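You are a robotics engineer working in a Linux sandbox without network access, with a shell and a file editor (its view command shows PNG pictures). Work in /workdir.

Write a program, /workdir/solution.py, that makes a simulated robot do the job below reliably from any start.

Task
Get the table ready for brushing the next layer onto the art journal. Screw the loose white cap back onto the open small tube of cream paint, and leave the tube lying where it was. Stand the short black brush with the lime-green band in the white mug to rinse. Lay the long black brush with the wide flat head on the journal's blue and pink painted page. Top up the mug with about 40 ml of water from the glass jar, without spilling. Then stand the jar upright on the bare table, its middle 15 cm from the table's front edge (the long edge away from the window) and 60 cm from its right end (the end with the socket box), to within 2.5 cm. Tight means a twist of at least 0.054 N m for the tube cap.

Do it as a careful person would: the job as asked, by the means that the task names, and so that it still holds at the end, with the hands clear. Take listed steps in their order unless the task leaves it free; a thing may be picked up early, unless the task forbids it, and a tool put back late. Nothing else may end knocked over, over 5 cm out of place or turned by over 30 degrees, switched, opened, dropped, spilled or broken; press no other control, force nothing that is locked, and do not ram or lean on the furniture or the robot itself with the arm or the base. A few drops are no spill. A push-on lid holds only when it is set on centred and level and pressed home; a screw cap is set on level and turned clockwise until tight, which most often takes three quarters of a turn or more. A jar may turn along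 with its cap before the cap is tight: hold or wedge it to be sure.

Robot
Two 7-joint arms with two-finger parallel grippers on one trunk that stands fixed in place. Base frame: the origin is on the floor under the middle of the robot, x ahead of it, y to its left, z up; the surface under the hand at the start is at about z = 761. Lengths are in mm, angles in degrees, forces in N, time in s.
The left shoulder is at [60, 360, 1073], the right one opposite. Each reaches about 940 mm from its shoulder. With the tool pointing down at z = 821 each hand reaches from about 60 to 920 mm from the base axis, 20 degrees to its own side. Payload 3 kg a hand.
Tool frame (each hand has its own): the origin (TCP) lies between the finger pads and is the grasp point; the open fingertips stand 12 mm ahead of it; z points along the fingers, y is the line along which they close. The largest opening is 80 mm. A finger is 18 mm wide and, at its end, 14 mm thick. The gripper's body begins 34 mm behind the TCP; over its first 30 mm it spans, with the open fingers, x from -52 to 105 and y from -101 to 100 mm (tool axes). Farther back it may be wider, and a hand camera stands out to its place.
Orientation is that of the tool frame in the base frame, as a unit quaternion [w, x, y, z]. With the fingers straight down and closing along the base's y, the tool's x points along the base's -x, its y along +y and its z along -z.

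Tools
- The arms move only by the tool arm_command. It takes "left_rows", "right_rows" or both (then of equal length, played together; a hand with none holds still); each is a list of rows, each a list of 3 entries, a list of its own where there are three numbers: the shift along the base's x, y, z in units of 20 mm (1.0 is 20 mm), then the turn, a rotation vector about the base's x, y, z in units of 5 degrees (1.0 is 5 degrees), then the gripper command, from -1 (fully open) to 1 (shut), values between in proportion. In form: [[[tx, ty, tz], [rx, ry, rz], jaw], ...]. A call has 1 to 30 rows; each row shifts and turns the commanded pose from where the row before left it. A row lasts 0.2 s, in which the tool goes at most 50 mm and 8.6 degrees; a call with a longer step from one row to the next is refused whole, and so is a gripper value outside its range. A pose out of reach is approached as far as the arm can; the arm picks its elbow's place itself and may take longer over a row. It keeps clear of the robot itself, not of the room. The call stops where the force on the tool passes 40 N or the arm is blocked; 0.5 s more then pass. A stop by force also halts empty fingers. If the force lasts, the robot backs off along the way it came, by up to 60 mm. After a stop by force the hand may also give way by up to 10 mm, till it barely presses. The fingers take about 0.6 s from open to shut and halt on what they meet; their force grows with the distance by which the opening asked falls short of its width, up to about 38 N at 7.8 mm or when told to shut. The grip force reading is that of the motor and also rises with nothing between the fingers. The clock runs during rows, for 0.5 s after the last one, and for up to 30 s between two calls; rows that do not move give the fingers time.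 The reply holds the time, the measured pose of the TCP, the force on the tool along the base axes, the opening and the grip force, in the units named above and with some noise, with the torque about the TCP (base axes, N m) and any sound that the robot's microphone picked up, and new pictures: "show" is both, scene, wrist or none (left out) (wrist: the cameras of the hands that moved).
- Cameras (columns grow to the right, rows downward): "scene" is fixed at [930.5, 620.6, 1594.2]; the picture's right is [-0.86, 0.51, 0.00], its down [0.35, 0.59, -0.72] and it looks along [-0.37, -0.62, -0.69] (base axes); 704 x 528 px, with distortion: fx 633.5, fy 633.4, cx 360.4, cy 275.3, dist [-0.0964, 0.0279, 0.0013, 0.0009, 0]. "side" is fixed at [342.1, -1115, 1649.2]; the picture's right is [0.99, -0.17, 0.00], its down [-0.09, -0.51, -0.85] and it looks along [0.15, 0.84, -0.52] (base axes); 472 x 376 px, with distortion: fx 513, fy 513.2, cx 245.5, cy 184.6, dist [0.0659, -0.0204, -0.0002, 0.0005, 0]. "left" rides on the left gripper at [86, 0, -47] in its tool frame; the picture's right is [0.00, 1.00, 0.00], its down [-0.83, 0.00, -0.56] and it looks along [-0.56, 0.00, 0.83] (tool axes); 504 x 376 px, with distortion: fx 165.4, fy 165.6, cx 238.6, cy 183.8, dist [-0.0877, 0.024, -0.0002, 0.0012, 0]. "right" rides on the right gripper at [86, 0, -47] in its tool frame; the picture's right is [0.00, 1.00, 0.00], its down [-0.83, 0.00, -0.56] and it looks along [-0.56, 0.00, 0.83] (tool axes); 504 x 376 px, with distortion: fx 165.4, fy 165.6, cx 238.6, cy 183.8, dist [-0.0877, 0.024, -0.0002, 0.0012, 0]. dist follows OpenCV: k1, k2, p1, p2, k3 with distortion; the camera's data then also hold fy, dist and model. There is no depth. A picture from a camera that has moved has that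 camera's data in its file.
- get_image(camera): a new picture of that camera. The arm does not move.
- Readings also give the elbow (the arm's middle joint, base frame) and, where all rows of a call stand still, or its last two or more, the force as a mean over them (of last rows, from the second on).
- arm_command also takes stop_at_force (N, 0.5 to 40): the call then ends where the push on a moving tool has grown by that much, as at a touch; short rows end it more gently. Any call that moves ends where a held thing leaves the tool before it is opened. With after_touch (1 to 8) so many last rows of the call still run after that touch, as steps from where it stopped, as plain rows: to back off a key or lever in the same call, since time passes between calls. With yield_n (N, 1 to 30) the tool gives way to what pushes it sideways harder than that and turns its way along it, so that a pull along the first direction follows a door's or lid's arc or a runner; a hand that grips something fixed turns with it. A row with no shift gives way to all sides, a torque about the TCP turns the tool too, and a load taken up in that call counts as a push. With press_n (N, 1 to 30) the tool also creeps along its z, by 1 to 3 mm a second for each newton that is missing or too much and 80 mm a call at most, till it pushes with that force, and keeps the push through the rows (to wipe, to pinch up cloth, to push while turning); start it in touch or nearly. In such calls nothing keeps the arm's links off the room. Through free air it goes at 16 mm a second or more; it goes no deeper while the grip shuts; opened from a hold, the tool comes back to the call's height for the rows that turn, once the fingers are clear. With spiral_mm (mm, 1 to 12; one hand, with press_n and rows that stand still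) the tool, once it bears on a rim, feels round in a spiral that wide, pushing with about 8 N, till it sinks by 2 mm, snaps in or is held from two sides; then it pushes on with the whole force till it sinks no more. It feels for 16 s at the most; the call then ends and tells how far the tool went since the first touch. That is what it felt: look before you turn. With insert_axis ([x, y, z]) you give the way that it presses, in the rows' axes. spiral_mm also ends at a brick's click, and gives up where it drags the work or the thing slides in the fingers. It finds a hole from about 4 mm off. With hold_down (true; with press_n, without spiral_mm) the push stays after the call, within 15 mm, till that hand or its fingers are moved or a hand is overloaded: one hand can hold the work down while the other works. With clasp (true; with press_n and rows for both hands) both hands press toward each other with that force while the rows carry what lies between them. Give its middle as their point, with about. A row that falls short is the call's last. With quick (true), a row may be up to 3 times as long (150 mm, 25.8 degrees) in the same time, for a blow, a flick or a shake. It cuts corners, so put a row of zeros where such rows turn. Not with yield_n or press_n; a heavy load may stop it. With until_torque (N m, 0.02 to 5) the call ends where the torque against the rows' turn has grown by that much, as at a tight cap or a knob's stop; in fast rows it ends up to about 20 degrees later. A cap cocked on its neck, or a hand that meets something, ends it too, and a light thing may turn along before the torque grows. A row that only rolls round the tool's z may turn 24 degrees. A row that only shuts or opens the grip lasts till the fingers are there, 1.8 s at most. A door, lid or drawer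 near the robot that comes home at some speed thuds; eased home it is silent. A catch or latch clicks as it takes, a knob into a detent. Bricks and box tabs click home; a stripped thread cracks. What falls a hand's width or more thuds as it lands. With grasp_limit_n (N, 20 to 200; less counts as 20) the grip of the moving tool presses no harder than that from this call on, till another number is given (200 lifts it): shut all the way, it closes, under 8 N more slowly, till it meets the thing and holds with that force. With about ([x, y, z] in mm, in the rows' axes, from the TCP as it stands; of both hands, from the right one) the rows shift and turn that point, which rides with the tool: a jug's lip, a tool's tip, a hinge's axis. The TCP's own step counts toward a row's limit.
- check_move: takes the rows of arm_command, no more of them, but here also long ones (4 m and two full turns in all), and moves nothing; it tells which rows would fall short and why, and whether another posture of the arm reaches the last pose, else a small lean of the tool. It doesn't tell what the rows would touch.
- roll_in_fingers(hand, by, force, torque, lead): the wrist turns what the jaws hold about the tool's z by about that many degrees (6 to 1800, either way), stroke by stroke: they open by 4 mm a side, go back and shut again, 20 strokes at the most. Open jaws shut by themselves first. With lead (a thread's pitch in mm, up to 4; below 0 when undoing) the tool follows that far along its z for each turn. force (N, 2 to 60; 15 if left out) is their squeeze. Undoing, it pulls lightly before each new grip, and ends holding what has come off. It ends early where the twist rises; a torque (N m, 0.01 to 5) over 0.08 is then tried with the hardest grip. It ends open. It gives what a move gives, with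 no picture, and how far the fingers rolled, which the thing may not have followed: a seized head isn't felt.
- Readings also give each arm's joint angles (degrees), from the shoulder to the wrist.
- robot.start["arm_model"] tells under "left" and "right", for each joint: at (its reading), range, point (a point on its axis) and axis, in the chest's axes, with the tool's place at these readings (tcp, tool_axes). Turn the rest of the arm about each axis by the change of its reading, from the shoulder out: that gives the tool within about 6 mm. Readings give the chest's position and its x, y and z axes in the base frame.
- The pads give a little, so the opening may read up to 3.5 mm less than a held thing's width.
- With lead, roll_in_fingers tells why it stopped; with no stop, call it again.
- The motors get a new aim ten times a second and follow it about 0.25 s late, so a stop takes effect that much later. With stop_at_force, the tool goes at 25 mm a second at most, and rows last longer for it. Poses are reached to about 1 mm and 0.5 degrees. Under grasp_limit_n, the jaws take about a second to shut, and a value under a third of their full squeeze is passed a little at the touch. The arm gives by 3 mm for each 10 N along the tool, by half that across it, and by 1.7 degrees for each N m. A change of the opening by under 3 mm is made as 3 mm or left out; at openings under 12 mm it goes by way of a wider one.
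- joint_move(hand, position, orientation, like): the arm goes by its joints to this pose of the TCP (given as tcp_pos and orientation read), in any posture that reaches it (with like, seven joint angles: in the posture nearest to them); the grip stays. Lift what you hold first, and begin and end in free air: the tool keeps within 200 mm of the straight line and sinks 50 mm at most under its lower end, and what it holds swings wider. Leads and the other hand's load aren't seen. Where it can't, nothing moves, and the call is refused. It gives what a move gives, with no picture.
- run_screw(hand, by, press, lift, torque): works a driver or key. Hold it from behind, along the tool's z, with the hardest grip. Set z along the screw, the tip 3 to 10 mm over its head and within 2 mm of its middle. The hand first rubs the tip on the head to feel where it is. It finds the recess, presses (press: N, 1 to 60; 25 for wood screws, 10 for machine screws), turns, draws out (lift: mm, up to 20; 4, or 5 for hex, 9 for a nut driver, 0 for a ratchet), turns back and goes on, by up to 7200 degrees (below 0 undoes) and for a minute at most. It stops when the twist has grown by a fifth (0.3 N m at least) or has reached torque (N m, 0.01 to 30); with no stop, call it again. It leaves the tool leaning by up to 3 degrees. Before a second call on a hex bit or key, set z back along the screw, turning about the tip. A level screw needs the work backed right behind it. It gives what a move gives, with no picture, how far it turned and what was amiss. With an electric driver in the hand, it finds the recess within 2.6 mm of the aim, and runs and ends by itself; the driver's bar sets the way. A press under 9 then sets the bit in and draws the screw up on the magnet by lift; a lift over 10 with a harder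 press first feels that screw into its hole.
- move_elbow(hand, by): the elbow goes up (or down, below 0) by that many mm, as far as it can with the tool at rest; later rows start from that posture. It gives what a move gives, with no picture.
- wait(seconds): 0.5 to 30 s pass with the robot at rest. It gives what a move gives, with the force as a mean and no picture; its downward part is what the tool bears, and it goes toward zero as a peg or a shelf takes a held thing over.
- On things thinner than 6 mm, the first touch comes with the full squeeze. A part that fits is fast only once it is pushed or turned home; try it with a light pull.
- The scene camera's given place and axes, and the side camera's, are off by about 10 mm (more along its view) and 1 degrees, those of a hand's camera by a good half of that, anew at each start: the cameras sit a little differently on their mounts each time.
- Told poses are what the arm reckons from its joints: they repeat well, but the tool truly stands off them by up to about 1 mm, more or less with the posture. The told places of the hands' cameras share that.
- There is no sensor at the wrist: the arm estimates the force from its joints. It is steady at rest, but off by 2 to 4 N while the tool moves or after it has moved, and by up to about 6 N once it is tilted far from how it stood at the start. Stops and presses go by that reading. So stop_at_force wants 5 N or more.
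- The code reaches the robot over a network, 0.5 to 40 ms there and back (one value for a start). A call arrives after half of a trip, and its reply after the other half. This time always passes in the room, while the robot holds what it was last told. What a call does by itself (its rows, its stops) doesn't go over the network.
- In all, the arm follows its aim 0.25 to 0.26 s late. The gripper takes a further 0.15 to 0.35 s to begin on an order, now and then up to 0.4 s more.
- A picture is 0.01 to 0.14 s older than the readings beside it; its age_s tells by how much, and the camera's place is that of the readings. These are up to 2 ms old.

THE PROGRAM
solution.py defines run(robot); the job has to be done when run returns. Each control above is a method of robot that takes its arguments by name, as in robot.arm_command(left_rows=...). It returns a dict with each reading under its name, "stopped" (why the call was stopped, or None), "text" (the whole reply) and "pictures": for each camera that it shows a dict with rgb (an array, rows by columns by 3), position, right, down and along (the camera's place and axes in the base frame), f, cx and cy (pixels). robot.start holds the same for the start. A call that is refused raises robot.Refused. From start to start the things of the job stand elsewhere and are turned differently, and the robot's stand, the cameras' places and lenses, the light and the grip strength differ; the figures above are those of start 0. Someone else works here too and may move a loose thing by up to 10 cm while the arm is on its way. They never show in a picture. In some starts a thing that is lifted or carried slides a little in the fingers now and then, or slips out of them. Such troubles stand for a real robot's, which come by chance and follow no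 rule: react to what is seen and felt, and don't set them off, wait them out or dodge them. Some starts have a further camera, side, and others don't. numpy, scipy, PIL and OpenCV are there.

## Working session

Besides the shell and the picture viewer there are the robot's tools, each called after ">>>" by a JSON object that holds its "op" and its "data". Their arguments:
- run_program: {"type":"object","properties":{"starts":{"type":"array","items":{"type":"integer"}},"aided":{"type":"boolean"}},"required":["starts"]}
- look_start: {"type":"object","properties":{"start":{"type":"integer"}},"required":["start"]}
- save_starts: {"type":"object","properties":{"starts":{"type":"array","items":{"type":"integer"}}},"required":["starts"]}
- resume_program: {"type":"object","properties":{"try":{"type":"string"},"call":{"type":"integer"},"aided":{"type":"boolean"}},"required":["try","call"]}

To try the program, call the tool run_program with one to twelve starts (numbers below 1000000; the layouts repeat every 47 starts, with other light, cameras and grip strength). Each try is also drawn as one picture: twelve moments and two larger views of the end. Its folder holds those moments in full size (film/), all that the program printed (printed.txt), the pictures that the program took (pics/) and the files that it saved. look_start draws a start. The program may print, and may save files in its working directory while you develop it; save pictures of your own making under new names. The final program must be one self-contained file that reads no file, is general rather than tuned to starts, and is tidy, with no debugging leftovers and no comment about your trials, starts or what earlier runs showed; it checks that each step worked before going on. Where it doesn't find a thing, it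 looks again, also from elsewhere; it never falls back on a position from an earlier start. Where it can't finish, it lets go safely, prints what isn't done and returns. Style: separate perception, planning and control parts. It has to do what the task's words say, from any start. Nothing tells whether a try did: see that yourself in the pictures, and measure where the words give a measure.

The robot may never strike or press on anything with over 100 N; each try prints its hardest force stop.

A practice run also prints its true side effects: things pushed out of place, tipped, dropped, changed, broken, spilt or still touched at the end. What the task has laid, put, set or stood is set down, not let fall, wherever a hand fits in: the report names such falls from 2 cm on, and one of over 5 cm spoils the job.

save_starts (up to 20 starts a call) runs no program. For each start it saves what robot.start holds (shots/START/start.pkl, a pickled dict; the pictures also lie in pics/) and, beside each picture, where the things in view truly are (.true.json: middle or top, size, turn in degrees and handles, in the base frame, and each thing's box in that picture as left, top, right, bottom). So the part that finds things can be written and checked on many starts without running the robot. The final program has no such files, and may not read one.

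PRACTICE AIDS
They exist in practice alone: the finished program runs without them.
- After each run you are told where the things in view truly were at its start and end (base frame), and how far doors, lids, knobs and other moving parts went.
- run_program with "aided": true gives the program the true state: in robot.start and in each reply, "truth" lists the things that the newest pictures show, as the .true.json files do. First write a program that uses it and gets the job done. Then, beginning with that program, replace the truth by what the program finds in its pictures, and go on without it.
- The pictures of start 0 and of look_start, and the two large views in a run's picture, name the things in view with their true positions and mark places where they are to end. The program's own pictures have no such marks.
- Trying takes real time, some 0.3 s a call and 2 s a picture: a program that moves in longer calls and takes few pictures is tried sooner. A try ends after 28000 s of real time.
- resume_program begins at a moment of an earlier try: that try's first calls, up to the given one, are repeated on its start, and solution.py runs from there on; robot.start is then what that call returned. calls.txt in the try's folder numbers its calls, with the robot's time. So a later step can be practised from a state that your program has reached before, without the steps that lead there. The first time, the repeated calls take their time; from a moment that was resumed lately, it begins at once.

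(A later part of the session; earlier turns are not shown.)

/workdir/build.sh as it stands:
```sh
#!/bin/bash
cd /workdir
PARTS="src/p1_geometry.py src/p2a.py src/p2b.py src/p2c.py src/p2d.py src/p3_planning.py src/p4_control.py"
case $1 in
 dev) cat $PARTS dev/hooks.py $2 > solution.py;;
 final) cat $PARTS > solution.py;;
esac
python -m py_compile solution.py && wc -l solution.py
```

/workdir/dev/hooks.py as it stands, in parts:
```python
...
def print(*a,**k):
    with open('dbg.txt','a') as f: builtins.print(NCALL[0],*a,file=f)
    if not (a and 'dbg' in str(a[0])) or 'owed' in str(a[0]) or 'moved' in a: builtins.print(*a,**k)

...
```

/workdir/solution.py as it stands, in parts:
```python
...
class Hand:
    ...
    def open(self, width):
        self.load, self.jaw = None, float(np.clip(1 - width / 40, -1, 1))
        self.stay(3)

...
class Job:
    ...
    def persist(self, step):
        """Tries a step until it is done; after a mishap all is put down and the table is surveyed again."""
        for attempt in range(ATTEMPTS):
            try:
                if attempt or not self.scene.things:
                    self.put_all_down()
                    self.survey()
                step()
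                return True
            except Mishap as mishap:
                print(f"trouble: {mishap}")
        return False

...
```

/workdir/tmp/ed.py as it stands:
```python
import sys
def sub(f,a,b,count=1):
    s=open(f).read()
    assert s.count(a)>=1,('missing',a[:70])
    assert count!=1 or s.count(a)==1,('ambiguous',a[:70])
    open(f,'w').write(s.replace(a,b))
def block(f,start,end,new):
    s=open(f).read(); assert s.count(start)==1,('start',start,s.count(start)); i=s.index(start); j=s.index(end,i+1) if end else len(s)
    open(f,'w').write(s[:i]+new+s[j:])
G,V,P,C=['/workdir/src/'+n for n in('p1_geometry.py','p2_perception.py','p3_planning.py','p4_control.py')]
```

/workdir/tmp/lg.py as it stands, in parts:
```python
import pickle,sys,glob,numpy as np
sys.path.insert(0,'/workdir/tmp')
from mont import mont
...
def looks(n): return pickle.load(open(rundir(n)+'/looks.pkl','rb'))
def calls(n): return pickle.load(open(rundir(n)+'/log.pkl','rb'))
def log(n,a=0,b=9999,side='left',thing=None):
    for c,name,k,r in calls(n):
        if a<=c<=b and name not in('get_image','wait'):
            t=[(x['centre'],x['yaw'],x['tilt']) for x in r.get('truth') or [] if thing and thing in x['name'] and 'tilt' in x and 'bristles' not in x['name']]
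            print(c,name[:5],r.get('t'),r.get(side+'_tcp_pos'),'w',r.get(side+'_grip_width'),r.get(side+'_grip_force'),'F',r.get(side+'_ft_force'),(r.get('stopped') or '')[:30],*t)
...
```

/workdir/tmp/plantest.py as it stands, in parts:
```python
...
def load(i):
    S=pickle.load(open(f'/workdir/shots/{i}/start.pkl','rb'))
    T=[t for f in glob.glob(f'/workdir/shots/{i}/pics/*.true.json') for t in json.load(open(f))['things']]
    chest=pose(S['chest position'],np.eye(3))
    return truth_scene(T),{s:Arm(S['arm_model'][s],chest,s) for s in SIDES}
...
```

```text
    things[name], score = best_fit(views, name, spots_on_table(views, name, self.WORK_AREA, page, 8), page)
                          ~~~~~~~~^^^^^^^^^^^^^^^^^^^^^^^^^^^^^^^^^^^^^^^^^^^^^^^^^^^^^^^^^^^^^^^^^^^^^^^^^
  File "solution.py", line 2265, in g
    if t is not None: print('  dbg',sys._getframe(1).f_code.co_name,name,*t)
                      ~~~~~^^^^^^^^^^^^^^^^^^^^^^^^^^^^^^^^^^^^^^^^^^^^^^^^^
  File "solution.py", line 2258, in print
    if not (a and 'dbg' in str(a[0])) or 'owed' in str(a[0]) or 'moved' in a: builtins.print(*a,**k)
                                                                ^^^^^^^^^^^^
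ValueError: The truth value of an array with more than one element is ambiguous. Use a.any() or a.all()
cpu 8

start 94: the program ran to its end; ended at 60 s after 44 calls; force stops 0; side effects: none; picture: runs/036_start94/film.png
truly, at the start (base frame, mm): small cream paint tube middle [430.0, 180.0, 772.0], turned -90.0 degrees; lime-banded brush middle [638.0, 29.0, 766.0], turned 1.0 degrees; rinsing mug middle [902.0, 109.0, 810.0], turned -10.0 degrees; wide flat brush middle [841.0, -218.0, 767.0], turned 156.0 degrees; art journal middle [667.0, 122.0, 766.0], turned -89.0 degrees; water jar middle [872.0, -33.0, 825.0], turned 26.0 degrees; table front top [345.0, 100.0, 760.0], turned -90.0 degrees; pink grid ruler middle [524.0, 229.0, 762.0], turned -91.0 degrees; clip lever middle [670.0, 201.0, 777.0], turned to -1.5 degrees (shut -31.0, open 30.0); bulldog clip middle [669.0, 210.0, 769.0], turned -89.0 degrees; painted page middle [667.0, 123.0, 771.0], turned to -0.0 degrees (shut 0.0, open 180.0); large pink paint tube middle [682.0, 287.0, 774.0], turned -82.0 degrees; ribbon offcut middle [573.0, 371.0, 762.0], its own corners [[555.0, 388.0, 762.0], [578.0, 350.0, 762.0], [591.0, 355.0, 762.0], [568.0, 393.0, 762.0]], 100% lying open; tube cap middle [400.0, 40.0, 769.0], turned -90.0 degrees; tube cap middle [743.0, 258.0, 779.0], turned 100.0 degrees; large peach paint tube middle [686.0, 340.0, 774.0], turned -90.0 degrees
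truly, at the end (base frame, mm): small cream paint tube middle [430.0, 180.0, 772.0], turned -90.0 degrees; lime-banded brush middle [638.0, 29.0, 766.0], turned 1.0 degrees; rinsing mug middle [902.0, 109.0, 810.0], turned -10.0 degrees; wide flat brush middle [841.0, -218.0, 767.0], turned 156.0 degrees; art journal middle [667.0, 122.0, 766.0], turned -89.0 degrees; water jar middle [872.0, -33.0, 825.0], turned 26.0 degrees; table front top [345.0, 100.0, 760.0], turned -90.0 degrees; heat tool switch middle [736.0, -371.0, 816.0], slid to 0.0 (shut 0.0, open 12.0); heat tool middle [742.0, -370.0, 786.0], turned 2.0 degrees; wide flat brush bristles middle [736.0, -171.0, 766.0], turned to 0.1 degrees (shut -45.0, open 45.0); red paint dab middle [663.0, -71.0, 765.0], slid to -0.0 (shut 0.0, open 1.0); sponge middle [1040.0, -170.0, 776.0]; pink paint dab middle [636.0, -71.0, 765.0], slid to -0.0 (shut 0.0, open 1.0); paint palette middle [659.0, -56.0, 762.0], turned -92.0 degrees; peach paint dab middle [615.0, -68.0, 765.0], slid to -0.0 (shut 0.0, open 1.0); cream paint dab middle [589.0, -62.0, 765.0], slid to -0.0 (shut 0.0, open 1.0)
truly, parts that move: clip lever turns from -31 (shut) to 30 (open) degrees: -1.5 at the start, -1.5 to -1.5 on the way, -1.5 at the end; painted page turns from 0 (shut) to 180 (open) degrees: -0 at the start, -0 to -0 on the way, -0 at the end; cream paint dab slides from 0 (shut) to 1 (open) mm: -0 at the start, -0 to -0 on the way, -0 at the end; lime-banded brush bristles turns from -45 (shut) to 45 (open) degrees: 0.1 at the start, 0.1 to 0.1 on the way, 0.1 at the end; peach paint dab slides from 0 (shut) to 1 (open) mm: -0 at the start, -0 to -0 on the way, -0 at the end; pink paint dab slides from 0 (shut) to 1 (open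) mm: -0 at the start, -0 to -0 on the way, -0 at the end; red paint dab slides from 0 (shut) to 1 (open) mm: -0 at the start, -0 to -0 on the way, -0 at the end; wide flat brush bristles turns from -45 (shut) to 45 (open) degrees: 0.1 at the start, 0.1 to 0.1 on the way, 0.1 at the end
Traceback (most recent call last):
  File "solution.py", line 813, in take_in
    things[name], score = best_fit(views, name, spots_on_table(views, name, self.WORK_AREA, page, 8), page)
                          ~~~~~~~~^^^^^^^^^^^^^^^^^^^^^^^^^^^^^^^^^^^^^^^^^^^^^^^^^^^^^^^^^^^^^^^^^^^^^^^^^
  File "solution.py", line 2265, in g
    if t is not None: print('  dbg',sys._getframe(1).f_code.co_name,name,*t)
                      ~~~~~^^^^^^^^^^^^^^^^^^^^^^^^^^^^^^^^^^^^^^^^^^^^^^^^^
  File "solution.py", line 2258, in print
    if not (a and 'dbg' in str(a[0])) or 'owed' in str(a[0]) or 'moved' in a: builtins.print(*a,**k)
                                                                ^^^^^^^^^^^^
ValueError: The truth value of an array with more than one element is ambiguous. Use a.any() or a.all()
cpu 8
```

```bash
cd /workdir; sed -i "s/or 'moved' in a:/or any(isinstance(x,str) and x in('moved','lost') for x in a):/" dev/hooks.py
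cat > dev/replay.py <<'E'
import sys,pickle,glob,os,importlib.util
os.environ['OMP_NUM_THREADS']='1'
sys.path.insert(0,'/workdir/tmp')
from lg import *
run=sys.argv[1]; log=calls(run); pics={l['call']:l for l in looks(run)}
sh=f"/workdir/shots/{run.split('_')[1]}/start.pkl"
class R:
    class Refused(Exception): pass
    start=pickle.load(open(sh if os.path.exists(sh) else glob.glob('/workdir/shots/*/start.pkl')[0],'rb')); i=0
    def __getattr__(s,n):
        def f(**k):
            c,name,kk,r=log[s.i]; s.i+=1
            if name!=n: print('diverged at',c,name,n); os._exit(0)
            return r|({'pictures':{pics[c]['side']:pics[c]['pic']}} if c in pics else {})
        return f
spec=importlib.util.spec_from_file_location('solution','/workdir/solution.py'); m=importlib.util.module_from_spec(spec); sys.modules['solution']=m; spec.loader.exec_module(m)
os.chdir('/tmp'); m.run(R())
E
python - <<'E'
import sys; sys.path.insert(0,'/workdir/tmp')
from ed import *
sub(C,'''                return True
            except Mishap as mishap:''','''                return True
            except (Mishap, ValueError) as mishap:''')
sub(C,'''                return
            except Mishap as mishap:''','''                return
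            except (Mishap, ValueError) as mishap:''')
E
./build.sh dev; rm -f /tmp/dbg.txt; python -u dev/replay.py 35_31; tail -25 /tmp/dbg.txt | cut -c1-150
```

```text
2283 solution.py
  STOP 92 roll_in_fingers the twist at the wrist rose to the torque asked for
  MOVED lime-banded brush [967.0, -160.0, 861.0] -91.0 -> [975.0, -139.0, 843.0] -99.0 call 136 hands [-617.  690.  250.] [-6. 12. 58.]
  dbg owed 40.0 235.9
  dbg owed -0.7 195.1
all done
cpu 38
172   dbg lay_brush feel right -0.3
184   dbg lay_long_brush feel left 3.8
202   dbg water_in_jar water_level 72.0
205   dbg water_in_jar water_level 72.8
208   dbg water_in_jar water_level 73.2
209   dbg owed 40.0 235.9
214   dbg relocate best_fit jar [ 697.7 -280.     0. ] 0.29
217   dbg relocate best_fit mug [ 971.  -158.8  138. ] 0.5
220   dbg relocate best_fit mug [ 973.7 -156.8  138. ] 0.36
220   dbg relocate best_fit jar [ 698.  -280.1    0. ] 0.36
223   dbg fetch feel right -0.2
224   dbg fetch shut right 71.4 17.4
225   dbg fetch shut right 71.1 42.5
228   dbg check_jar find_held_jar [ 1.9  0.  -0.6]
228   dbg relocate best_fit mug [ 970.9 -158.9  138. ] 0.45
232   dbg check_jar find_held_jar [-0.7  0.9  1.1]
235   dbg check_jar find_held_jar [ 0.7 -1.2 -1.2]
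243   dbg put_jar_at_goal find_held_jar [-0.3  0.3  1.1]
246   dbg stand_jar feel right 6.7
268   dbg water_in_jar water_level 60.4
271   dbg water_in_jar water_level 61.2
274   dbg water_in_jar water_level 61.1
275   dbg owed -0.7 195.1
277 all done
277 cpu 38
```

```bash
cd /workdir && ls && ls runs | tail -20 && cat build.sh && wc -l src/*.py && cat dev/hooks.py
```

```text
__pycache__
build.sh
dev
pics
runs
shots
solution.py
src
start0
tmp
035_start60
035_start61
035_start62
035_start63
035_start64
035_start65
035_start67
035_start69
036_start70
036_start71
036_start72
036_start73
036_start74
036_start75
036_start76
036_start77
036_start78
036_start79
036_start80
036_start94
#!/bin/bash
cd /workdir
PARTS="src/p1_geometry.py src/p2a.py src/p2b.py src/p2c.py src/p2d.py src/p3_planning.py src/p4_control.py"
case $1 in
 dev) cat $PARTS dev/hooks.py $2 > solution.py;;
 final) cat $PARTS > solution.py;;
esac
python -m py_compile solution.py && wc -l solution.py
   189 src/p1_geometry.py
   159 src/p2a.py
   264 src/p2b.py
    96 src/p2c.py
   148 src/p2d.py
   756 src/p3_planning.py
   597 src/p4_control.py
  2209 total


# ---- development hooks
import pickle,sys,time,traceback
TRUTH={}; SHOTS=[]; JOB=[]; NCALL=[0]; LOG=[]
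WATCH=('small cream paint tube','lime-banded brush','wide flat brush','rinsing mug','water jar','art journal','cap')
class Spy:
    def __init__(s,robot):
        s.r=robot; s.start=robot.start; s.Refused=robot.Refused; s.note(robot.start)
    def note(s,r):
        for t in r.get('truth') or []:
            n=t['name']
            if n=='tube cap': n='cap' if 33<max(t['size'])<40 and min(t['size'])>17 and sorted(t['size'])[1]>33 else 'othercap'
            o=TRUTH.get(n)
            if o and n in WATCH and JOB and np.linalg.norm(np.subtract(o['centre'],t['centre']))>12:
                d=[np.round(h.pose[:3,3]-o['centre']) for h in JOB[0].hands.values()]
                if all(np.linalg.norm(x)>30 or h.jaw<1 for x,h in zip(d,JOB[0].hands.values())) and all(h.jaw<1 for h in JOB[0].hands.values()): print('  MOVED',n,o['centre'],o['yaw'],'->',t['centre'],t['yaw'],'call',NCALL[0],'hands',*d)
            TRUTH[n]=t
    def __getattr__(s,n):
        f=getattr(s.r,n)
        def g(**k):
            NCALL[0]+=1; r=f(**k); s.note(r)
            LOG.append((NCALL[0],n,k,{a:b for a,b in r.items() if a not in('pictures',)}))
            for l in r['text'].split('\n'):
                if any(w in l for w in('sound','hear','thud','click','crack')): print('  SOUND',NCALL[0],l[:150])
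            if r.get('stopped') and 'stop_at_force' not in k: print('  STOP',NCALL[0],n,r['stopped'])
            if n=='get_image':
                fr=sys._getframe(); names=[]
                while fr: names.append(fr.f_code.co_name); fr=fr.f_back
                names=[x for x in names if x not in('g','_w','picture','look','<listcomp>','<lambda>')]
                h=JOB[0].hands.get(k['camera'])
                SHOTS.append(dict(call=NCALL[0],side=k['camera'],pic=r['pictures'][k['camera']],truth=r.get('truth'),where=names[:names.index('run')][::-1] if 'run' in names else names,
                    poses={a:b.pose for a,b in JOB[0].hands.items()},pose=h.pose if h else None,width=h.width if h else None,t=JOB[0].hands['left'].readings['t'],things=dict((a,(b.x,b.y,b.yaw)) for a,b in JOB[0].scene.things.items())))
            return r
        return g
_init=Job.__init__
def _i(self,robot): _init(self,robot); JOB.append(self)
Job.__init__=_i
_run=run
def run(robot):
    t0=time.process_time()
    try: _run(Spy(robot))
    except Exception: traceback.print_exc(limit=-3,file=sys.stdout)
    finally:
        pickle.dump(SHOTS,open('looks.pkl','wb')); pickle.dump(LOG,open('log.pkl','wb')); print('cpu',round(time.process_time()-t0))
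import builtins
def print(*a,**k):
    with open('dbg.txt','a') as f: builtins.print(NCALL[0],*a,file=f)
    if not (a and 'dbg' in str(a[0])) or 'owed' in str(a[0]) or any(isinstance(x,str) and x in('moved','lost') for x in a): builtins.print(*a,**k)

def _wrap(owner,name,tell):
    f=owner[name] if isinstance(owner,dict) else getattr(owner,name)
    def g(*a,**k):
        r=f(*a,**k)
        t=tell(r,*a,**k)
        if t is not None: print('  dbg',sys._getframe(1).f_code.co_name,name,*t)
        return r
    if isinstance(owner,dict): owner[name]=g
    else: setattr(owner,name,g)
_r=lambda x:None if x is None else np.round(np.array(x,float),1)
_G=globals()
_wrap(_G,'best_fit',lambda r,v,n,*a:(n,_r([r[0].x,r[0].y,r[0].yaw]),round(r[1],2)))
_wrap(_G,'find_neck',lambda r,v,g:(None if r is None else _r(r-g),))
_wrap(_G,'water_level',lambda r,*a:(_r(r),))
_wrap(_G,'find_held_jar',lambda r,v,h:(_r((r-h)[:3,3]),))
_wrap(_G,'brush_grip',lambda r,s,n,sh:(n,sh[0],_r(r[2][0])) if len(sh)==1 else None)
_wrap(Hand,'feel',lambda r,h,*a,**k:(h.side,_r(r)))
_wrap(Hand,'shut',lambda r,h,*a,**k:(h.side,h.width,h.reading('grip_force')))
_wrap(Hand,'call',lambda r,h,c,**k:(r['fingers rolled'],) if c=='roll_in_fingers' else None)
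_wrap(Sight,'relocate',lambda r,s,n,*a:(n,r,s.scene.things[n]) if r in('moved','lost') else None)
_wj=Job.water_in_jar
def _w(self):
    v=_wj(self); print('  dbg owed',round(40-((self.first_volume or v)-v),1),round(v,1)); return v
Job.water_in_jar=_w
```

```bash
cd /workdir && ./build.sh dev && python dev/replay.py 35_31 | tail -5
```

```text
2283 solution.py
  MOVED lime-banded brush [967.0, -160.0, 861.0] -91.0 -> [975.0, -139.0, 843.0] -99.0 call 136 hands [-617.  690.  250.] [-6. 12. 58.]
  dbg owed 40.0 235.9
  dbg owed -0.7 195.1
all done
cpu 34
```

>>> {"op": "run_program", "data": {"starts": [70,71,72,73,74,75,76,77,78,79,80,94], "aided": true}}

```text
start 70: the program ran to its end; ended at 507 s after 277 calls; force stops 0; side effects: none; picture: runs/037_start70/film.png
truly, at the start (base frame, mm): small cream paint tube middle [430.0, 180.0, 772.0], turned -90.0 degrees; lime-banded brush middle [667.0, 20.0, 766.0], turned -3.0 degrees; rinsing mug middle [875.0, -94.0, 810.0], turned 121.0 degrees; wide flat brush middle [597.0, -141.0, 767.0], turned 0.0 degrees; art journal middle [667.0, 122.0, 766.0], turned -89.0 degrees; water jar middle [767.0, -226.0, 825.0], turned -109.0 degrees; table front top [345.0, 100.0, 760.0], turned -90.0 degrees; heat tool switch middle [736.0, -371.0, 816.0], slid to 0.0 (shut 0.0, open 12.0); heat tool middle [742.0, -371.0, 786.0], turned 2.0 degrees; pink grid ruler middle [524.0, 229.0, 762.0], turned -91.0 degrees; wide flat brush bristles middle [712.0, -142.0, 766.0], turned to 0.1 degrees (shut -45.0, open 45.0); clip lever middle [670.0, 201.0, 777.0], turned to -1.5 degrees (shut -31.0, open 30.0); ribbon offcut middle [573.0, 371.0, 762.0], its own corners [[555.0, 388.0, 762.0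], [579.0, 349.0, 762.0], [591.0, 355.0, 762.0], [568.0, 393.0, 762.0]], 100% lying open; bulldog clip middle [669.0, 210.0, 769.0], turned -89.0 degrees; large pink paint tube middle [682.0, 287.0, 774.0], turned -82.0 degrees; painted page middle [667.0, 122.0, 771.0], turned to -0.0 degrees (shut 0.0, open 180.0)
truly, at the end (base frame, mm): small cream paint tube middle [430.0, 179.0, 772.0], turned -90.0 degrees; lime-banded brush middle [901.0, -63.0, 848.0], turned -121.0 degrees; rinsing mug middle [875.0, -94.0, 810.0], turned 121.0 degrees; wide flat brush middle [678.0, 119.0, 777.0], turned -157.0 degrees; art journal middle [667.0, 122.0, 766.0], turned -89.0 degrees; water jar middle [370.0, -148.0, 824.0], turned -15.0 degrees; table front top [345.0, 100.0, 760.0], turned -90.0 degrees; white canvas board middle [562.0, 630.0, 761.0], turned -87.0 degrees; ribbon offcut middle [573.0, 371.0, 762.0], its own corners [[555.0, 388.0, 762.0], [579.0, 349.0, 762.0], [591.0, 355.0, 762.0], [568.0, 393.0, 762.0]], 100% lying open
truly, parts that move: heat tool switch slides from 0 (shut) to 12 (open) mm: 0 at the start, 0 to 0 on the way, 0 at the end; wide flat brush bristles turns from -45 (shut) to 45 (open) degrees: 0.1 at the start, -0.7 to 0.1 on the way, 0.1 at the end; clip lever turns from -31 (shut) to 30 (open) degrees: -1.5 at the start, -31 to -1.2 on the way, -31 at the end; painted page turns from 0 (shut) to 180 (open) degrees: -0 at the start, -0 to -0 on the way, -0 at the end; cream paint dab slides from 0 (shut) to 1 (open) mm: -0 at the start, -0 to -0 on the way, -0 at the end; peach paint dab slides from 0 (shut) to 1 (open) mm: -0 at the start, -0 to -0 on the way, -0 at the end; pink paint dab slides from 0 (shut) to 1 (open) mm: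 -0 at the start, -0 to -0 on the way, -0 at the end; lime-banded brush bristles turns from -45 (shut) to 45 (open) degrees: 0.1 at the start, -0.6 to 0.1 on the way, -0.1 at the end
  STOP 92 roll_in_fingers the twist at the wrist rose to the torque asked for
  dbg owed 40.0 191.8
  dbg owed -2.4 149.3
all done
cpu 53

start 71: the program ran to its end; ended at 496 s after 277 calls; force stops 0; side effects: none; picture: runs/037_start71/film.png
truly, at the start (base frame, mm): small cream paint tube middle [480.0, 130.0, 772.0], turned -90.0 degrees; lime-banded brush middle [688.0, -21.0, 766.0], turned 1.0 degrees; rinsing mug middle [904.0, -30.0, 810.0], turned 26.0 degrees; wide flat brush middle [872.0, -252.0, 767.0], turned 173.0 degrees; art journal middle [717.0, 72.0, 766.0], turned -89.0 degrees; water jar middle [879.0, -167.0, 825.0], turned 172.0 degrees; table front top [395.0, 50.0, 760.0], turned -90.0 degrees; heat tool switch middle [786.0, -421.0, 816.0], slid to 0.0 (shut 0.0, open 12.0); cream paint dab middle [639.0, -112.0, 765.0], slid to -0.0 (shut 0.0, open 1.0); pink grid ruler middle [574.0, 179.0, 762.0], turned -91.0 degrees; clip lever middle [720.0, 151.0, 777.0], turned to -1.5 degrees (shut -31.0, open 30.0); peach paint dab middle [665.0, -118.0, 765.0], slid to -0.0 (shut 0.0, open 1.0); wide flat brush bristles middle [758.0, -238.0, 766.0], turned to 0.1 degrees (shut -45.0, open 45.0); pink paint dab middle [686.0, -121.0, 765.0], slid to -0.0 (shut 0.0, open 1.0); large pink paint tube middle [732.0, 237.0, 774.0], turned -82.0 degrees; bulldog clip middle [719.0, 160.0, 769.0], turned -89.0 degrees
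truly, at the end (base frame, mm): small cream paint tube middle [480.0, 128.0, 772.0], turned -90.0 degrees; lime-banded brush middle [914.0, -21.0, 848.0], turned -93.0 degrees; rinsing mug middle [904.0, -30.0, 810.0], turned 26.0 degrees; wide flat brush middle [719.0, 65.0, 777.0], turned 150.0 degrees; art journal middle [717.0, 72.0, 766.0], turned -89.0 degrees; water jar middle [420.0, -196.0, 824.0], turned -118.0 degrees; table front top [395.0, 50.0, 760.0], turned -90.0 degrees; white canvas board middle [612.0, 580.0, 761.0], turned -87.0 degrees
truly, parts that move: heat tool switch slides from 0 (shut) to 12 (open) mm: 0 at the start, 0 to 0 on the way, 0 at the end; cream paint dab slides from 0 (shut) to 1 (open) mm: -0 at the start, -0 to -0 on the way, -0 at the end; clip lever turns from -31 (shut) to 30 (open) degrees: -1.5 at the start, -31 to -1.5 on the way, -31 at the end; peach paint dab slides from 0 (shut) to 1 (open) mm: -0 at the start, -0 to -0 on the way, -0 at the end; wide flat brush bristles turns from -45 (shut) to 45 (open) degrees: 0.1 at the start, -2.1 to 0.1 on the way, 0.1 at the end; pink paint dab slides from 0 (shut) to 1 (open) mm: -0 at the start, -0 to -0 on the way, -0 at the end; painted page turns from 0 (shut) to 180 (open) degrees: -0 at the start, -0 to -0 on the way, -0 at the end; lime-banded brush bristles turns from -45 (shut) to 45 (open) degrees: 0.1 at the start, -4.8 to 0.1 on the way, -0.1 at the end
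  STOP 92 roll_in_fingers the twist at the wrist rose to the torque asked for
  dbg owed 40.0 176.5
  dbg owed -2.4 134.1
all done
cpu 36

start 72: the program ran to its end; ended at 782 s after 448 calls; force stops 0; side effects: none; picture: runs/037_start72/film.png
truly, at the start (base frame, mm): small cream paint tube middle [430.0, 180.0, 772.0], turned -90.0 degrees; lime-banded brush middle [638.0, 29.0, 766.0], turned 1.0 degrees; rinsing mug middle [883.0, 24.0, 810.0], turned -63.0 degrees; wide flat brush middle [854.0, -195.0, 767.0], turned 105.0 degrees; art journal middle [667.0, 122.0, 766.0], turned -89.0 degrees; water jar middle [945.0, -138.0, 825.0], turned 85.0 degrees; table front top [345.0, 100.0, 760.0], turned -90.0 degrees; large pink paint tube middle [682.0, 287.0, 774.0], turned -82.0 degrees; clip lever middle [670.0, 201.0, 777.0], turned to -1.5 degrees (shut -31.0, open 30.0); large peach paint tube middle [686.0, 340.0, 774.0], turned -90.0 degrees; ribbon offcut middle [573.0, 371.0, 762.0], its own corners [[555.0, 388.0, 762.0], [579.0, 349.0, 762.0], [591.0, 355.0, 762.0], [568.0, 393.0, 762.0]], 100% lying open; bulldog clip middle [669.0, 210.0, 769.0], turned -89.0 degrees; pink grid ruler middle [524.0, 229.0, 762.0], turned -91.0 degrees; tube cap middle [743.0, 258.0, 779.0], turned 100.0 degrees; nozzle cap middle [774.0, 300.0, 783.0], turned -82.0 degrees; heat tool switch middle [736.0, -371.0, 816.0], slid to 0.0 (shut 0.0, open 12.0)
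truly, at the end (base frame, mm): small cream paint tube middle [426.0, 178.0, 772.0], turned -90.0 degrees; lime-banded brush middle [868.0, 38.0, 843.0], turned -93.0 degrees; rinsing mug middle [883.0, 24.0, 810.0], turned -63.0 degrees; wide flat brush middle [661.0, 124.0, 777.0], turned 24.0 degrees; art journal middle [668.0, 121.0, 766.0], turned -89.0 degrees; water jar middle [371.0, -148.0, 824.0], turned 172.0 degrees; table front top [345.0, 100.0, 760.0], turned -90.0 degrees; white canvas board middle [562.0, 630.0, 761.0], turned -87.0 degrees; ribbon offcut middle [573.0, 371.0, 762.0], its own corners [[555.0, 388.0, 762.0], [579.0, 349.0, 762.0], [591.0, 355.0, 762.0], [568.0, 393.0, 762.0]], 100% lying open
truly, parts that move: clip lever turns from -31 (shut) to 30 (open) degrees: -1.5 at the start, -31 to -1.2 on the way, -31 at the end; heat tool switch slides from 0 (shut) to 12 (open) mm: 0 at the start, 0 to 0 on the way, 0 at the end; painted page turns from 0 (shut) to 180 (open) degrees: -0 at the start, -0 to -0 on the way, -0 at the end; cream paint dab slides from 0 (shut) to 1 (open) mm: -0 at the start, -0 to -0 on the way, -0 at the end; lime-banded brush bristles turns from -45 (shut) to 45 (open) degrees: 0.1 at the start, -8 to 0.1 on the way, -0.4 at the end; peach paint dab slides from 0 (shut) to 1 (open) mm: -0 at the start, -0 to -0 on the way, -0 at the end; pink paint dab slides from 0 (shut) to 1 (open) mm: -0 at the start, -0 to -0 on the way, -0 at the end; red paint dab slides from 0 (shut) to 1 (open) mm: -0 at the start, -0 to -0 on the way, -0 at the end
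  dbg follow relocate mug lost Spot(x=866.8, y=15.2, yaw=24.0)
  STOP 77 arm_command stopped in row 18 (left hand): the held thing left the tool; the commanded pose is now the measured one
trouble: the tube slipped out of the fingers
  dbg follow relocate jar lost Spot(x=945.8, y=-138.0, yaw=0.0)
  dbg follow relocate jar lost Spot(x=945.8, y=-138.0, yaw=0.0)
  STOP 161 arm_command stopped in row 6 (left hand): the held thing left the tool; the commanded pose is now the measured one
trouble: the tube slipped out of the fingers
  dbg follow relocate jar lost Spot(x=945.5, y=-138.0, yaw=0.0)
  dbg follow relocate jar lost Spot(x=945.5, y=-138.0, yaw=0.0)
  STOP 260 roll_in_fingers the twist at the wrist rose to the torque asked for
  dbg follow relocate mug lost Spot(x=866.7, y=14.899999999999999, yaw=27.0)
  dbg owed 40.0 220.6
  dbg owed -5.8 174.8
all done
cpu 65

start 73: the program ran to its end; ended at 488 s after 277 calls; force stops 0; side effects: none; picture: runs/037_start73/film.png
truly, at the start (base frame, mm): small cream paint tube middle [480.0, 80.0, 772.0], turned -90.0 degrees; lime-banded brush middle [632.0, -76.0, 766.0], turned 1.0 degrees; rinsing mug middle [909.0, -123.0, 810.0], turned 11.0 degrees; wide flat brush middle [925.0, -353.0, 767.0], turned -171.0 degrees; art journal middle [717.0, 22.0, 766.0], turned -89.0 degrees; water jar middle [730.0, -318.0, 825.0], turned -71.0 degrees; table front top [395.0, 0.0, 760.0], turned -90.0 degrees; pink grid ruler middle [574.0, 129.0, 762.0], turned -91.0 degrees; clip lever middle [720.0, 101.0, 777.0], turned to -1.5 degrees (shut -31.0, open 30.0); bulldog clip middle [719.0, 110.0, 769.0], turned -89.0 degrees; ribbon offcut middle [623.0, 271.0, 762.0], its own corners [[605.0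, 288.0, 762.0], [628.0, 250.0, 762.0], [641.0, 255.0, 762.0], [618.0, 293.0, 762.0]], 100% lying open; large pink paint tube middle [732.0, 187.0, 774.0], turned -82.0 degrees; painted page middle [717.0, 23.0, 771.0], turned to -0.0 degrees (shut 0.0, open 180.0); large peach paint tube middle [736.0, 240.0, 774.0], turned -90.0 degrees; tube cap middle [450.0, -60.0, 769.0], turned -90.0 degrees; tube cap middle [793.0, 158.0, 779.0], turned 100.0 degrees
truly, at the end (base frame, mm): small cream paint tube middle [474.0, 78.0, 772.0], turned -90.0 degrees; lime-banded brush middle [931.0, -152.0, 843.0], turned 152.0 degrees; rinsing mug middle [909.0, -123.0, 810.0], turned 11.0 degrees; wide flat brush middle [727.0, 23.0, 777.0], turned -154.0 degrees; art journal middle [717.0, 22.0, 766.0], turned -89.0 degrees; water jar middle [421.0, -247.0, 824.0], turned 7.0 degrees; table front top [395.0, 0.0, 760.0], turned -90.0 degrees; white canvas board middle [612.0, 530.0, 761.0], turned -87.0 degrees
truly, parts that move: clip lever turns from -31 (shut) to 30 (open) degrees: -1.5 at the start, -31 to -1.2 on the way, -31 at the end; painted page turns from 0 (shut) to 180 (open) degrees: -0 at the start, -0 to -0 on the way, -0 at the end; cream paint dab slides from 0 (shut) to 1 (open) mm: -0 at the start, -0 to -0 on the way, -0 at the end; peach paint dab slides from 0 (shut) to 1 (open) mm: -0 at the start, -0 to -0 on the way, -0 at the end; pink paint dab slides from 0 (shut) to 1 (open) mm: -0 at the start, -0 to -0 on the way, -0 at the end; red paint dab slides from 0 (shut) to 1 (open) mm: -0 at the start, -0 to -0 on the way, -0 at the end; lime-banded brush bristles turns from -45 (shut) to 45 (open) degrees: 0.1 at the start, -0.4 to 0.1 on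 the way, -0.4 at the end; heat tool switch slides from 0 (shut) to 12 (open) mm: 0 at the start, 0 to 0 on the way, 0 at the end
  STOP 92 roll_in_fingers the twist at the wrist rose to the torque asked for
  dbg owed 40.0 185.0
  dbg owed -2.4 142.5
all done
cpu 38

start 74: the program ran to its end; ended at 506 s after 280 calls; force stops 0; side effects: none; picture: runs/037_start74/film.png
truly, at the start (base frame, mm): small cream paint tube middle [430.0, 180.0, 772.0], turned -90.0 degrees; lime-banded brush middle [638.0, 29.0, 766.0], turned 1.0 degrees; rinsing mug middle [868.0, 25.0, 810.0], turned -109.0 degrees; wide flat brush middle [597.0, -141.0, 767.0], turned 0.0 degrees; art journal middle [667.0, 122.0, 766.0], turned -89.0 degrees; water jar middle [924.0, -115.0, 825.0], turned 126.0 degrees; table front top [345.0, 100.0, 760.0], turned -90.0 degrees; heat tool switch middle [736.0, -371.0, 816.0], slid to 0.0 (shut 0.0, open 12.0); wide flat brush bristles middle [712.0, -142.0, 766.0], turned to 0.1 degrees (shut -45.0, open 45.0); pink paint dab middle [636.0, -71.0, 765.0], slid to -0.0 (shut 0.0, open 1.0); peach paint dab middle [615.0, -68.0, 765.0], slid to -0.0 (shut 0.0, open 1.0); red paint dab middle [663.0, -71.0, 765.0], slid to -0.0 (shut 0.0, open 1.0); cream paint dab middle [589.0, -62.0, 765.0], slid to -0.0 (shut 0.0, open 1.0); paint palette middle [659.0, -56.0, 762.0], turned -92.0 degrees; clip lever middle [670.0, 201.0, 777.0], turned to -1.5 degrees (shut -31.0, open 30.0); heat tool middle [742.0, -371.0, 786.0], turned 2.0 degrees
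truly, at the end (base frame, mm): small cream paint tube middle [430.0, 179.0, 772.0], turned -91.0 degrees; lime-banded brush middle [841.0, 51.0, 843.0], turned -60.0 degrees; rinsing mug middle [868.0, 25.0, 810.0], turned -109.0 degrees; wide flat brush middle [679.0, 127.0, 777.0], turned -152.0 degrees; art journal middle [667.0, 122.0, 766.0], turned -89.0 degrees; water jar middle [370.0, -150.0, 824.0], turned -150.0 degrees; table front top [345.0, 100.0, 760.0], turned -90.0 degrees; white canvas board middle [562.0, 630.0, 761.0], turned -87.0 degrees; ribbon offcut middle [573.0, 371.0, 762.0], its own corners [[555.0, 388.0, 762.0], [579.0, 349.0, 762.0], [591.0, 355.0, 762.0], [568.0, 393.0, 762.0]], 100% lying open
truly, parts that move: heat tool switch slides from 0 (shut) to 12 (open) mm: 0 at the start, 0 to 0 on the way, 0 at the end; wide flat brush bristles turns from -45 (shut) to 45 (open) degrees: 0.1 at the start, -0.9 to 0.1 on the way, 0.1 at the end; pink paint dab slides from 0 (shut) to 1 (open) mm: -0 at the start, -0 to -0 on the way, -0 at the end; peach paint dab slides from 0 (shut) to 1 (open) mm: -0 at the start, -0 to -0 on the way, -0 at the end; red paint dab slides from 0 (shut) to 1 (open) mm: -0 at the start, -0 to -0 on the way, -0 at the end; cream paint dab slides from 0 (shut) to 1 (open) mm: -0 at the start, -0 to -0 on the way, -0 at the end; clip lever turns from -31 (shut) to 30 (open) degrees: -1.5 at the start, -31 to -1.4 on the way, -31 at the end; painted page turns from 0 (shut) to 180 (open) degrees: -0 at the start, -0 to -0 on the way, -0 at the end
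  STOP 92 roll_in_fingers the twist at the wrist rose to the torque asked for
  dbg owed 40.0 232.5
  dbg owed 1.0 193.4
all done
cpu 41

start 75: the program ran to its end; ended at 717 s after 436 calls; force stops 0; side effects: none; picture: runs/037_start75/film.png
truly, at the start (base frame, mm): small cream paint tube middle [480.0, 80.0, 772.0], turned -90.0 degrees; lime-banded brush middle [688.0, -71.0, 766.0], turned 1.0 degrees; rinsing mug middle [883.0, -95.0, 810.0], turned -100.0 degrees; wide flat brush middle [798.0, -279.0, 767.0], turned -3.0 degrees; art journal middle [717.0, 22.0, 766.0], turned -89.0 degrees; water jar middle [867.0, -190.0, 825.0], turned -112.0 degrees; table front top [395.0, 0.0, 760.0], turned -90.0 degrees; cream paint dab middle [639.0, -162.0, 765.0], slid to -0.0 (shut 0.0, open 1.0); peach paint dab middle [665.0, -168.0, 765.0], slid to -0.0 (shut 0.0, open 1.0); pink paint dab middle [686.0, -171.0, 765.0], slid to -0.0 (shut 0.0, open 1.0); pink grid ruler middle [574.0, 129.0, 762.0], turned -91.0 degrees; tube cap middle [450.0, -60.0, 769.0], turned -90.0 degrees; ribbon offcut middle [623.0, 271.0, 762.0], its own corners [[605.0, 288.0, 762.0], [628.0, 250.0, 762.0], [641.0, 255.0, 762.0], [618.0, 293.0, 762.0]], 100% lying open; red paint dab middle [713.0, -171.0, 765.0], slid to -0.0 (shut 0.0, open 1.0); paint palette middle [709.0, -156.0, 762.0], turned -92.0 degrees
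truly, at the end (base frame, mm): small cream paint tube middle [481.0, 79.0, 772.0], turned -90.0 degrees; lime-banded brush middle [868.0, -70.0, 843.0], turned -92.0 degrees; rinsing mug middle [883.0, -95.0, 810.0], turned -100.0 degrees; wide flat brush middle [719.0, 32.0, 777.0], turned -147.0 degrees; art journal middle [717.0, 22.0, 766.0], turned -89.0 degrees; water jar middle [420.0, -246.0, 824.0], turned -23.0 degrees; table front top [395.0, 0.0, 760.0], turned -90.0 degrees; white canvas board middle [612.0, 530.0, 761.0], turned -87.0 degrees
truly, parts that move: cream paint dab slides from 0 (shut) to 1 (open) mm: -0 at the start, -0 to -0 on the way, -0 at the end; peach paint dab slides from 0 (shut) to 1 (open) mm: -0 at the start, -0 to -0 on the way, -0 at the end; pink paint dab slides from 0 (shut) to 1 (open) mm: -0 at the start, -0 to -0 on the way, -0 at the end; red paint dab slides from 0 (shut) to 1 (open) mm: -0 at the start, -0 to -0 on the way, -0 at the end; clip lever turns from -31 (shut) to 30 (open) degrees: -1.5 at the start, -31 to -1.2 on the way, -31 at the end; painted page turns from 0 (shut) to 180 (open) degrees: -0 at the start, -0 to -0 on the way, -0 at the end; heat tool switch slides from 0 (shut) to 12 (open) mm: 0 at the start, 0 to 0 on the way, 0 at the end; wide flat brush bristles turns from -45 (shut) to 45 (open) degrees: 0.1 at the start, -1.7 to 0.1 on the way, 0.1 at the end
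  STOP 92 roll_in_fingers the twist at the wrist rose to the torque asked for
  STOP 163 arm_command stopped in row 1 (right hand): the held thing left the tool; the commanded pose is now the measured one
trouble: the long brush slipped out of the fingers
  dbg owed 40.0 193.4
  STOP 296 arm_command stopped in row 7 (right hand): the held thing left the tool; the commanded pose is now the measured one
trouble: the jar slid in the fingers
trouble: the jar had to be stood down on the way
  dbg owed 40.0 193.4
  dbg owed -0.7 152.7
all done
cpu 61

start 76: the program ran to its end; ended at 479 s after 277 calls; force stops 0; side effects: none; picture: runs/037_start76/film.png
truly, at the start (base frame, mm): small cream paint tube middle [430.0, 130.0, 772.0], turned -90.0 degrees; lime-banded brush middle [588.0, -36.0, 766.0], turned 8.0 degrees; rinsing mug middle [833.0, -45.0, 810.0], turned -100.0 degrees; wide flat brush middle [751.0, -223.0, 767.0], turned 5.0 degrees; art journal middle [667.0, 72.0, 766.0], turned -89.0 degrees; water jar middle [817.0, -140.0, 825.0], turned -112.0 degrees; table front top [345.0, 50.0, 760.0], turned -90.0 degrees; cream paint dab middle [589.0, -112.0, 765.0], slid to -0.0 (shut 0.0, open 1.0); peach paint dab middle [615.0, -118.0, 765.0], slid to -0.0 (shut 0.0, open 1.0); pink grid ruler middle [524.0, 179.0, 762.0], turned -91.0 degrees; pink paint dab middle [636.0, -121.0, 765.0], slid to -0.0 (shut 0.0, open 1.0); red paint dab middle [663.0, -121.0, 765.0], slid to -0.0 (shut 0.0, open 1.0); paint palette middle [659.0, -106.0, 762.0], turned -92.0 degrees; clip lever middle [670.0, 151.0, 777.0], turned to -1.5 degrees (shut -31.0, open 30.0); heat tool switch middle [736.0, -421.0, 816.0], slid to 0.0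 (shut 0.0, open 12.0); tube cap middle [400.0, -10.0, 769.0], turned -90.0 degrees
truly, at the end (base frame, mm): small cream paint tube middle [426.0, 128.0, 772.0], turned -92.0 degrees; lime-banded brush middle [816.0, -20.0, 843.0], turned -90.0 degrees; rinsing mug middle [833.0, -45.0, 810.0], turned -100.0 degrees; wide flat brush middle [659.0, 70.0, 777.0], turned 26.0 degrees; art journal middle [667.0, 72.0, 766.0], turned -89.0 degrees; water jar middle [372.0, -198.0, 824.0], turned -28.0 degrees; table front top [345.0, 50.0, 760.0], turned -90.0 degrees; white canvas board middle [562.0, 580.0, 761.0], turned -87.0 degrees
truly, parts that move: cream paint dab slides from 0 (shut) to 1 (open) mm: -0 at the start, -0 to -0 on the way, -0 at the end; peach paint dab slides from 0 (shut) to 1 (open) mm: -0 at the start, -0 to -0 on the way, -0 at the end; pink paint dab slides from 0 (shut) to 1 (open) mm: -0 at the start, -0 to -0 on the way, -0 at the end; red paint dab slides from 0 (shut) to 1 (open) mm: -0 at the start, -0 to -0 on the way, -0 at the end; clip lever turns from -31 (shut) to 30 (open) degrees: -1.5 at the start, -31 to -1.5 on the way, -31 at the end; heat tool switch slides from 0 (shut) to 12 (open) mm: 0 at the start, 0 to 0 on the way, 0 at the end; painted page turns from 0 (shut) to 180 (open) degrees: -0 at the start, -0 to -0 on the way, -0 at the end; lime-banded brush bristles turns from -45 (shut) to 45 (open) degrees: 0.1 at the start, -0.5 to 0.1 on the way, -0.4 at the end
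  STOP 92 roll_in_fingers the twist at the wrist rose to the torque asked for
  dbg owed 40.0 229.1
  dbg owed -5.8 183.3
all done
cpu 36

start 77: the program ran to its end; ended at 1028 s after 611 calls; force stops 0; side effects: spare clip was pushed out of place; picture: runs/037_start77/film.png
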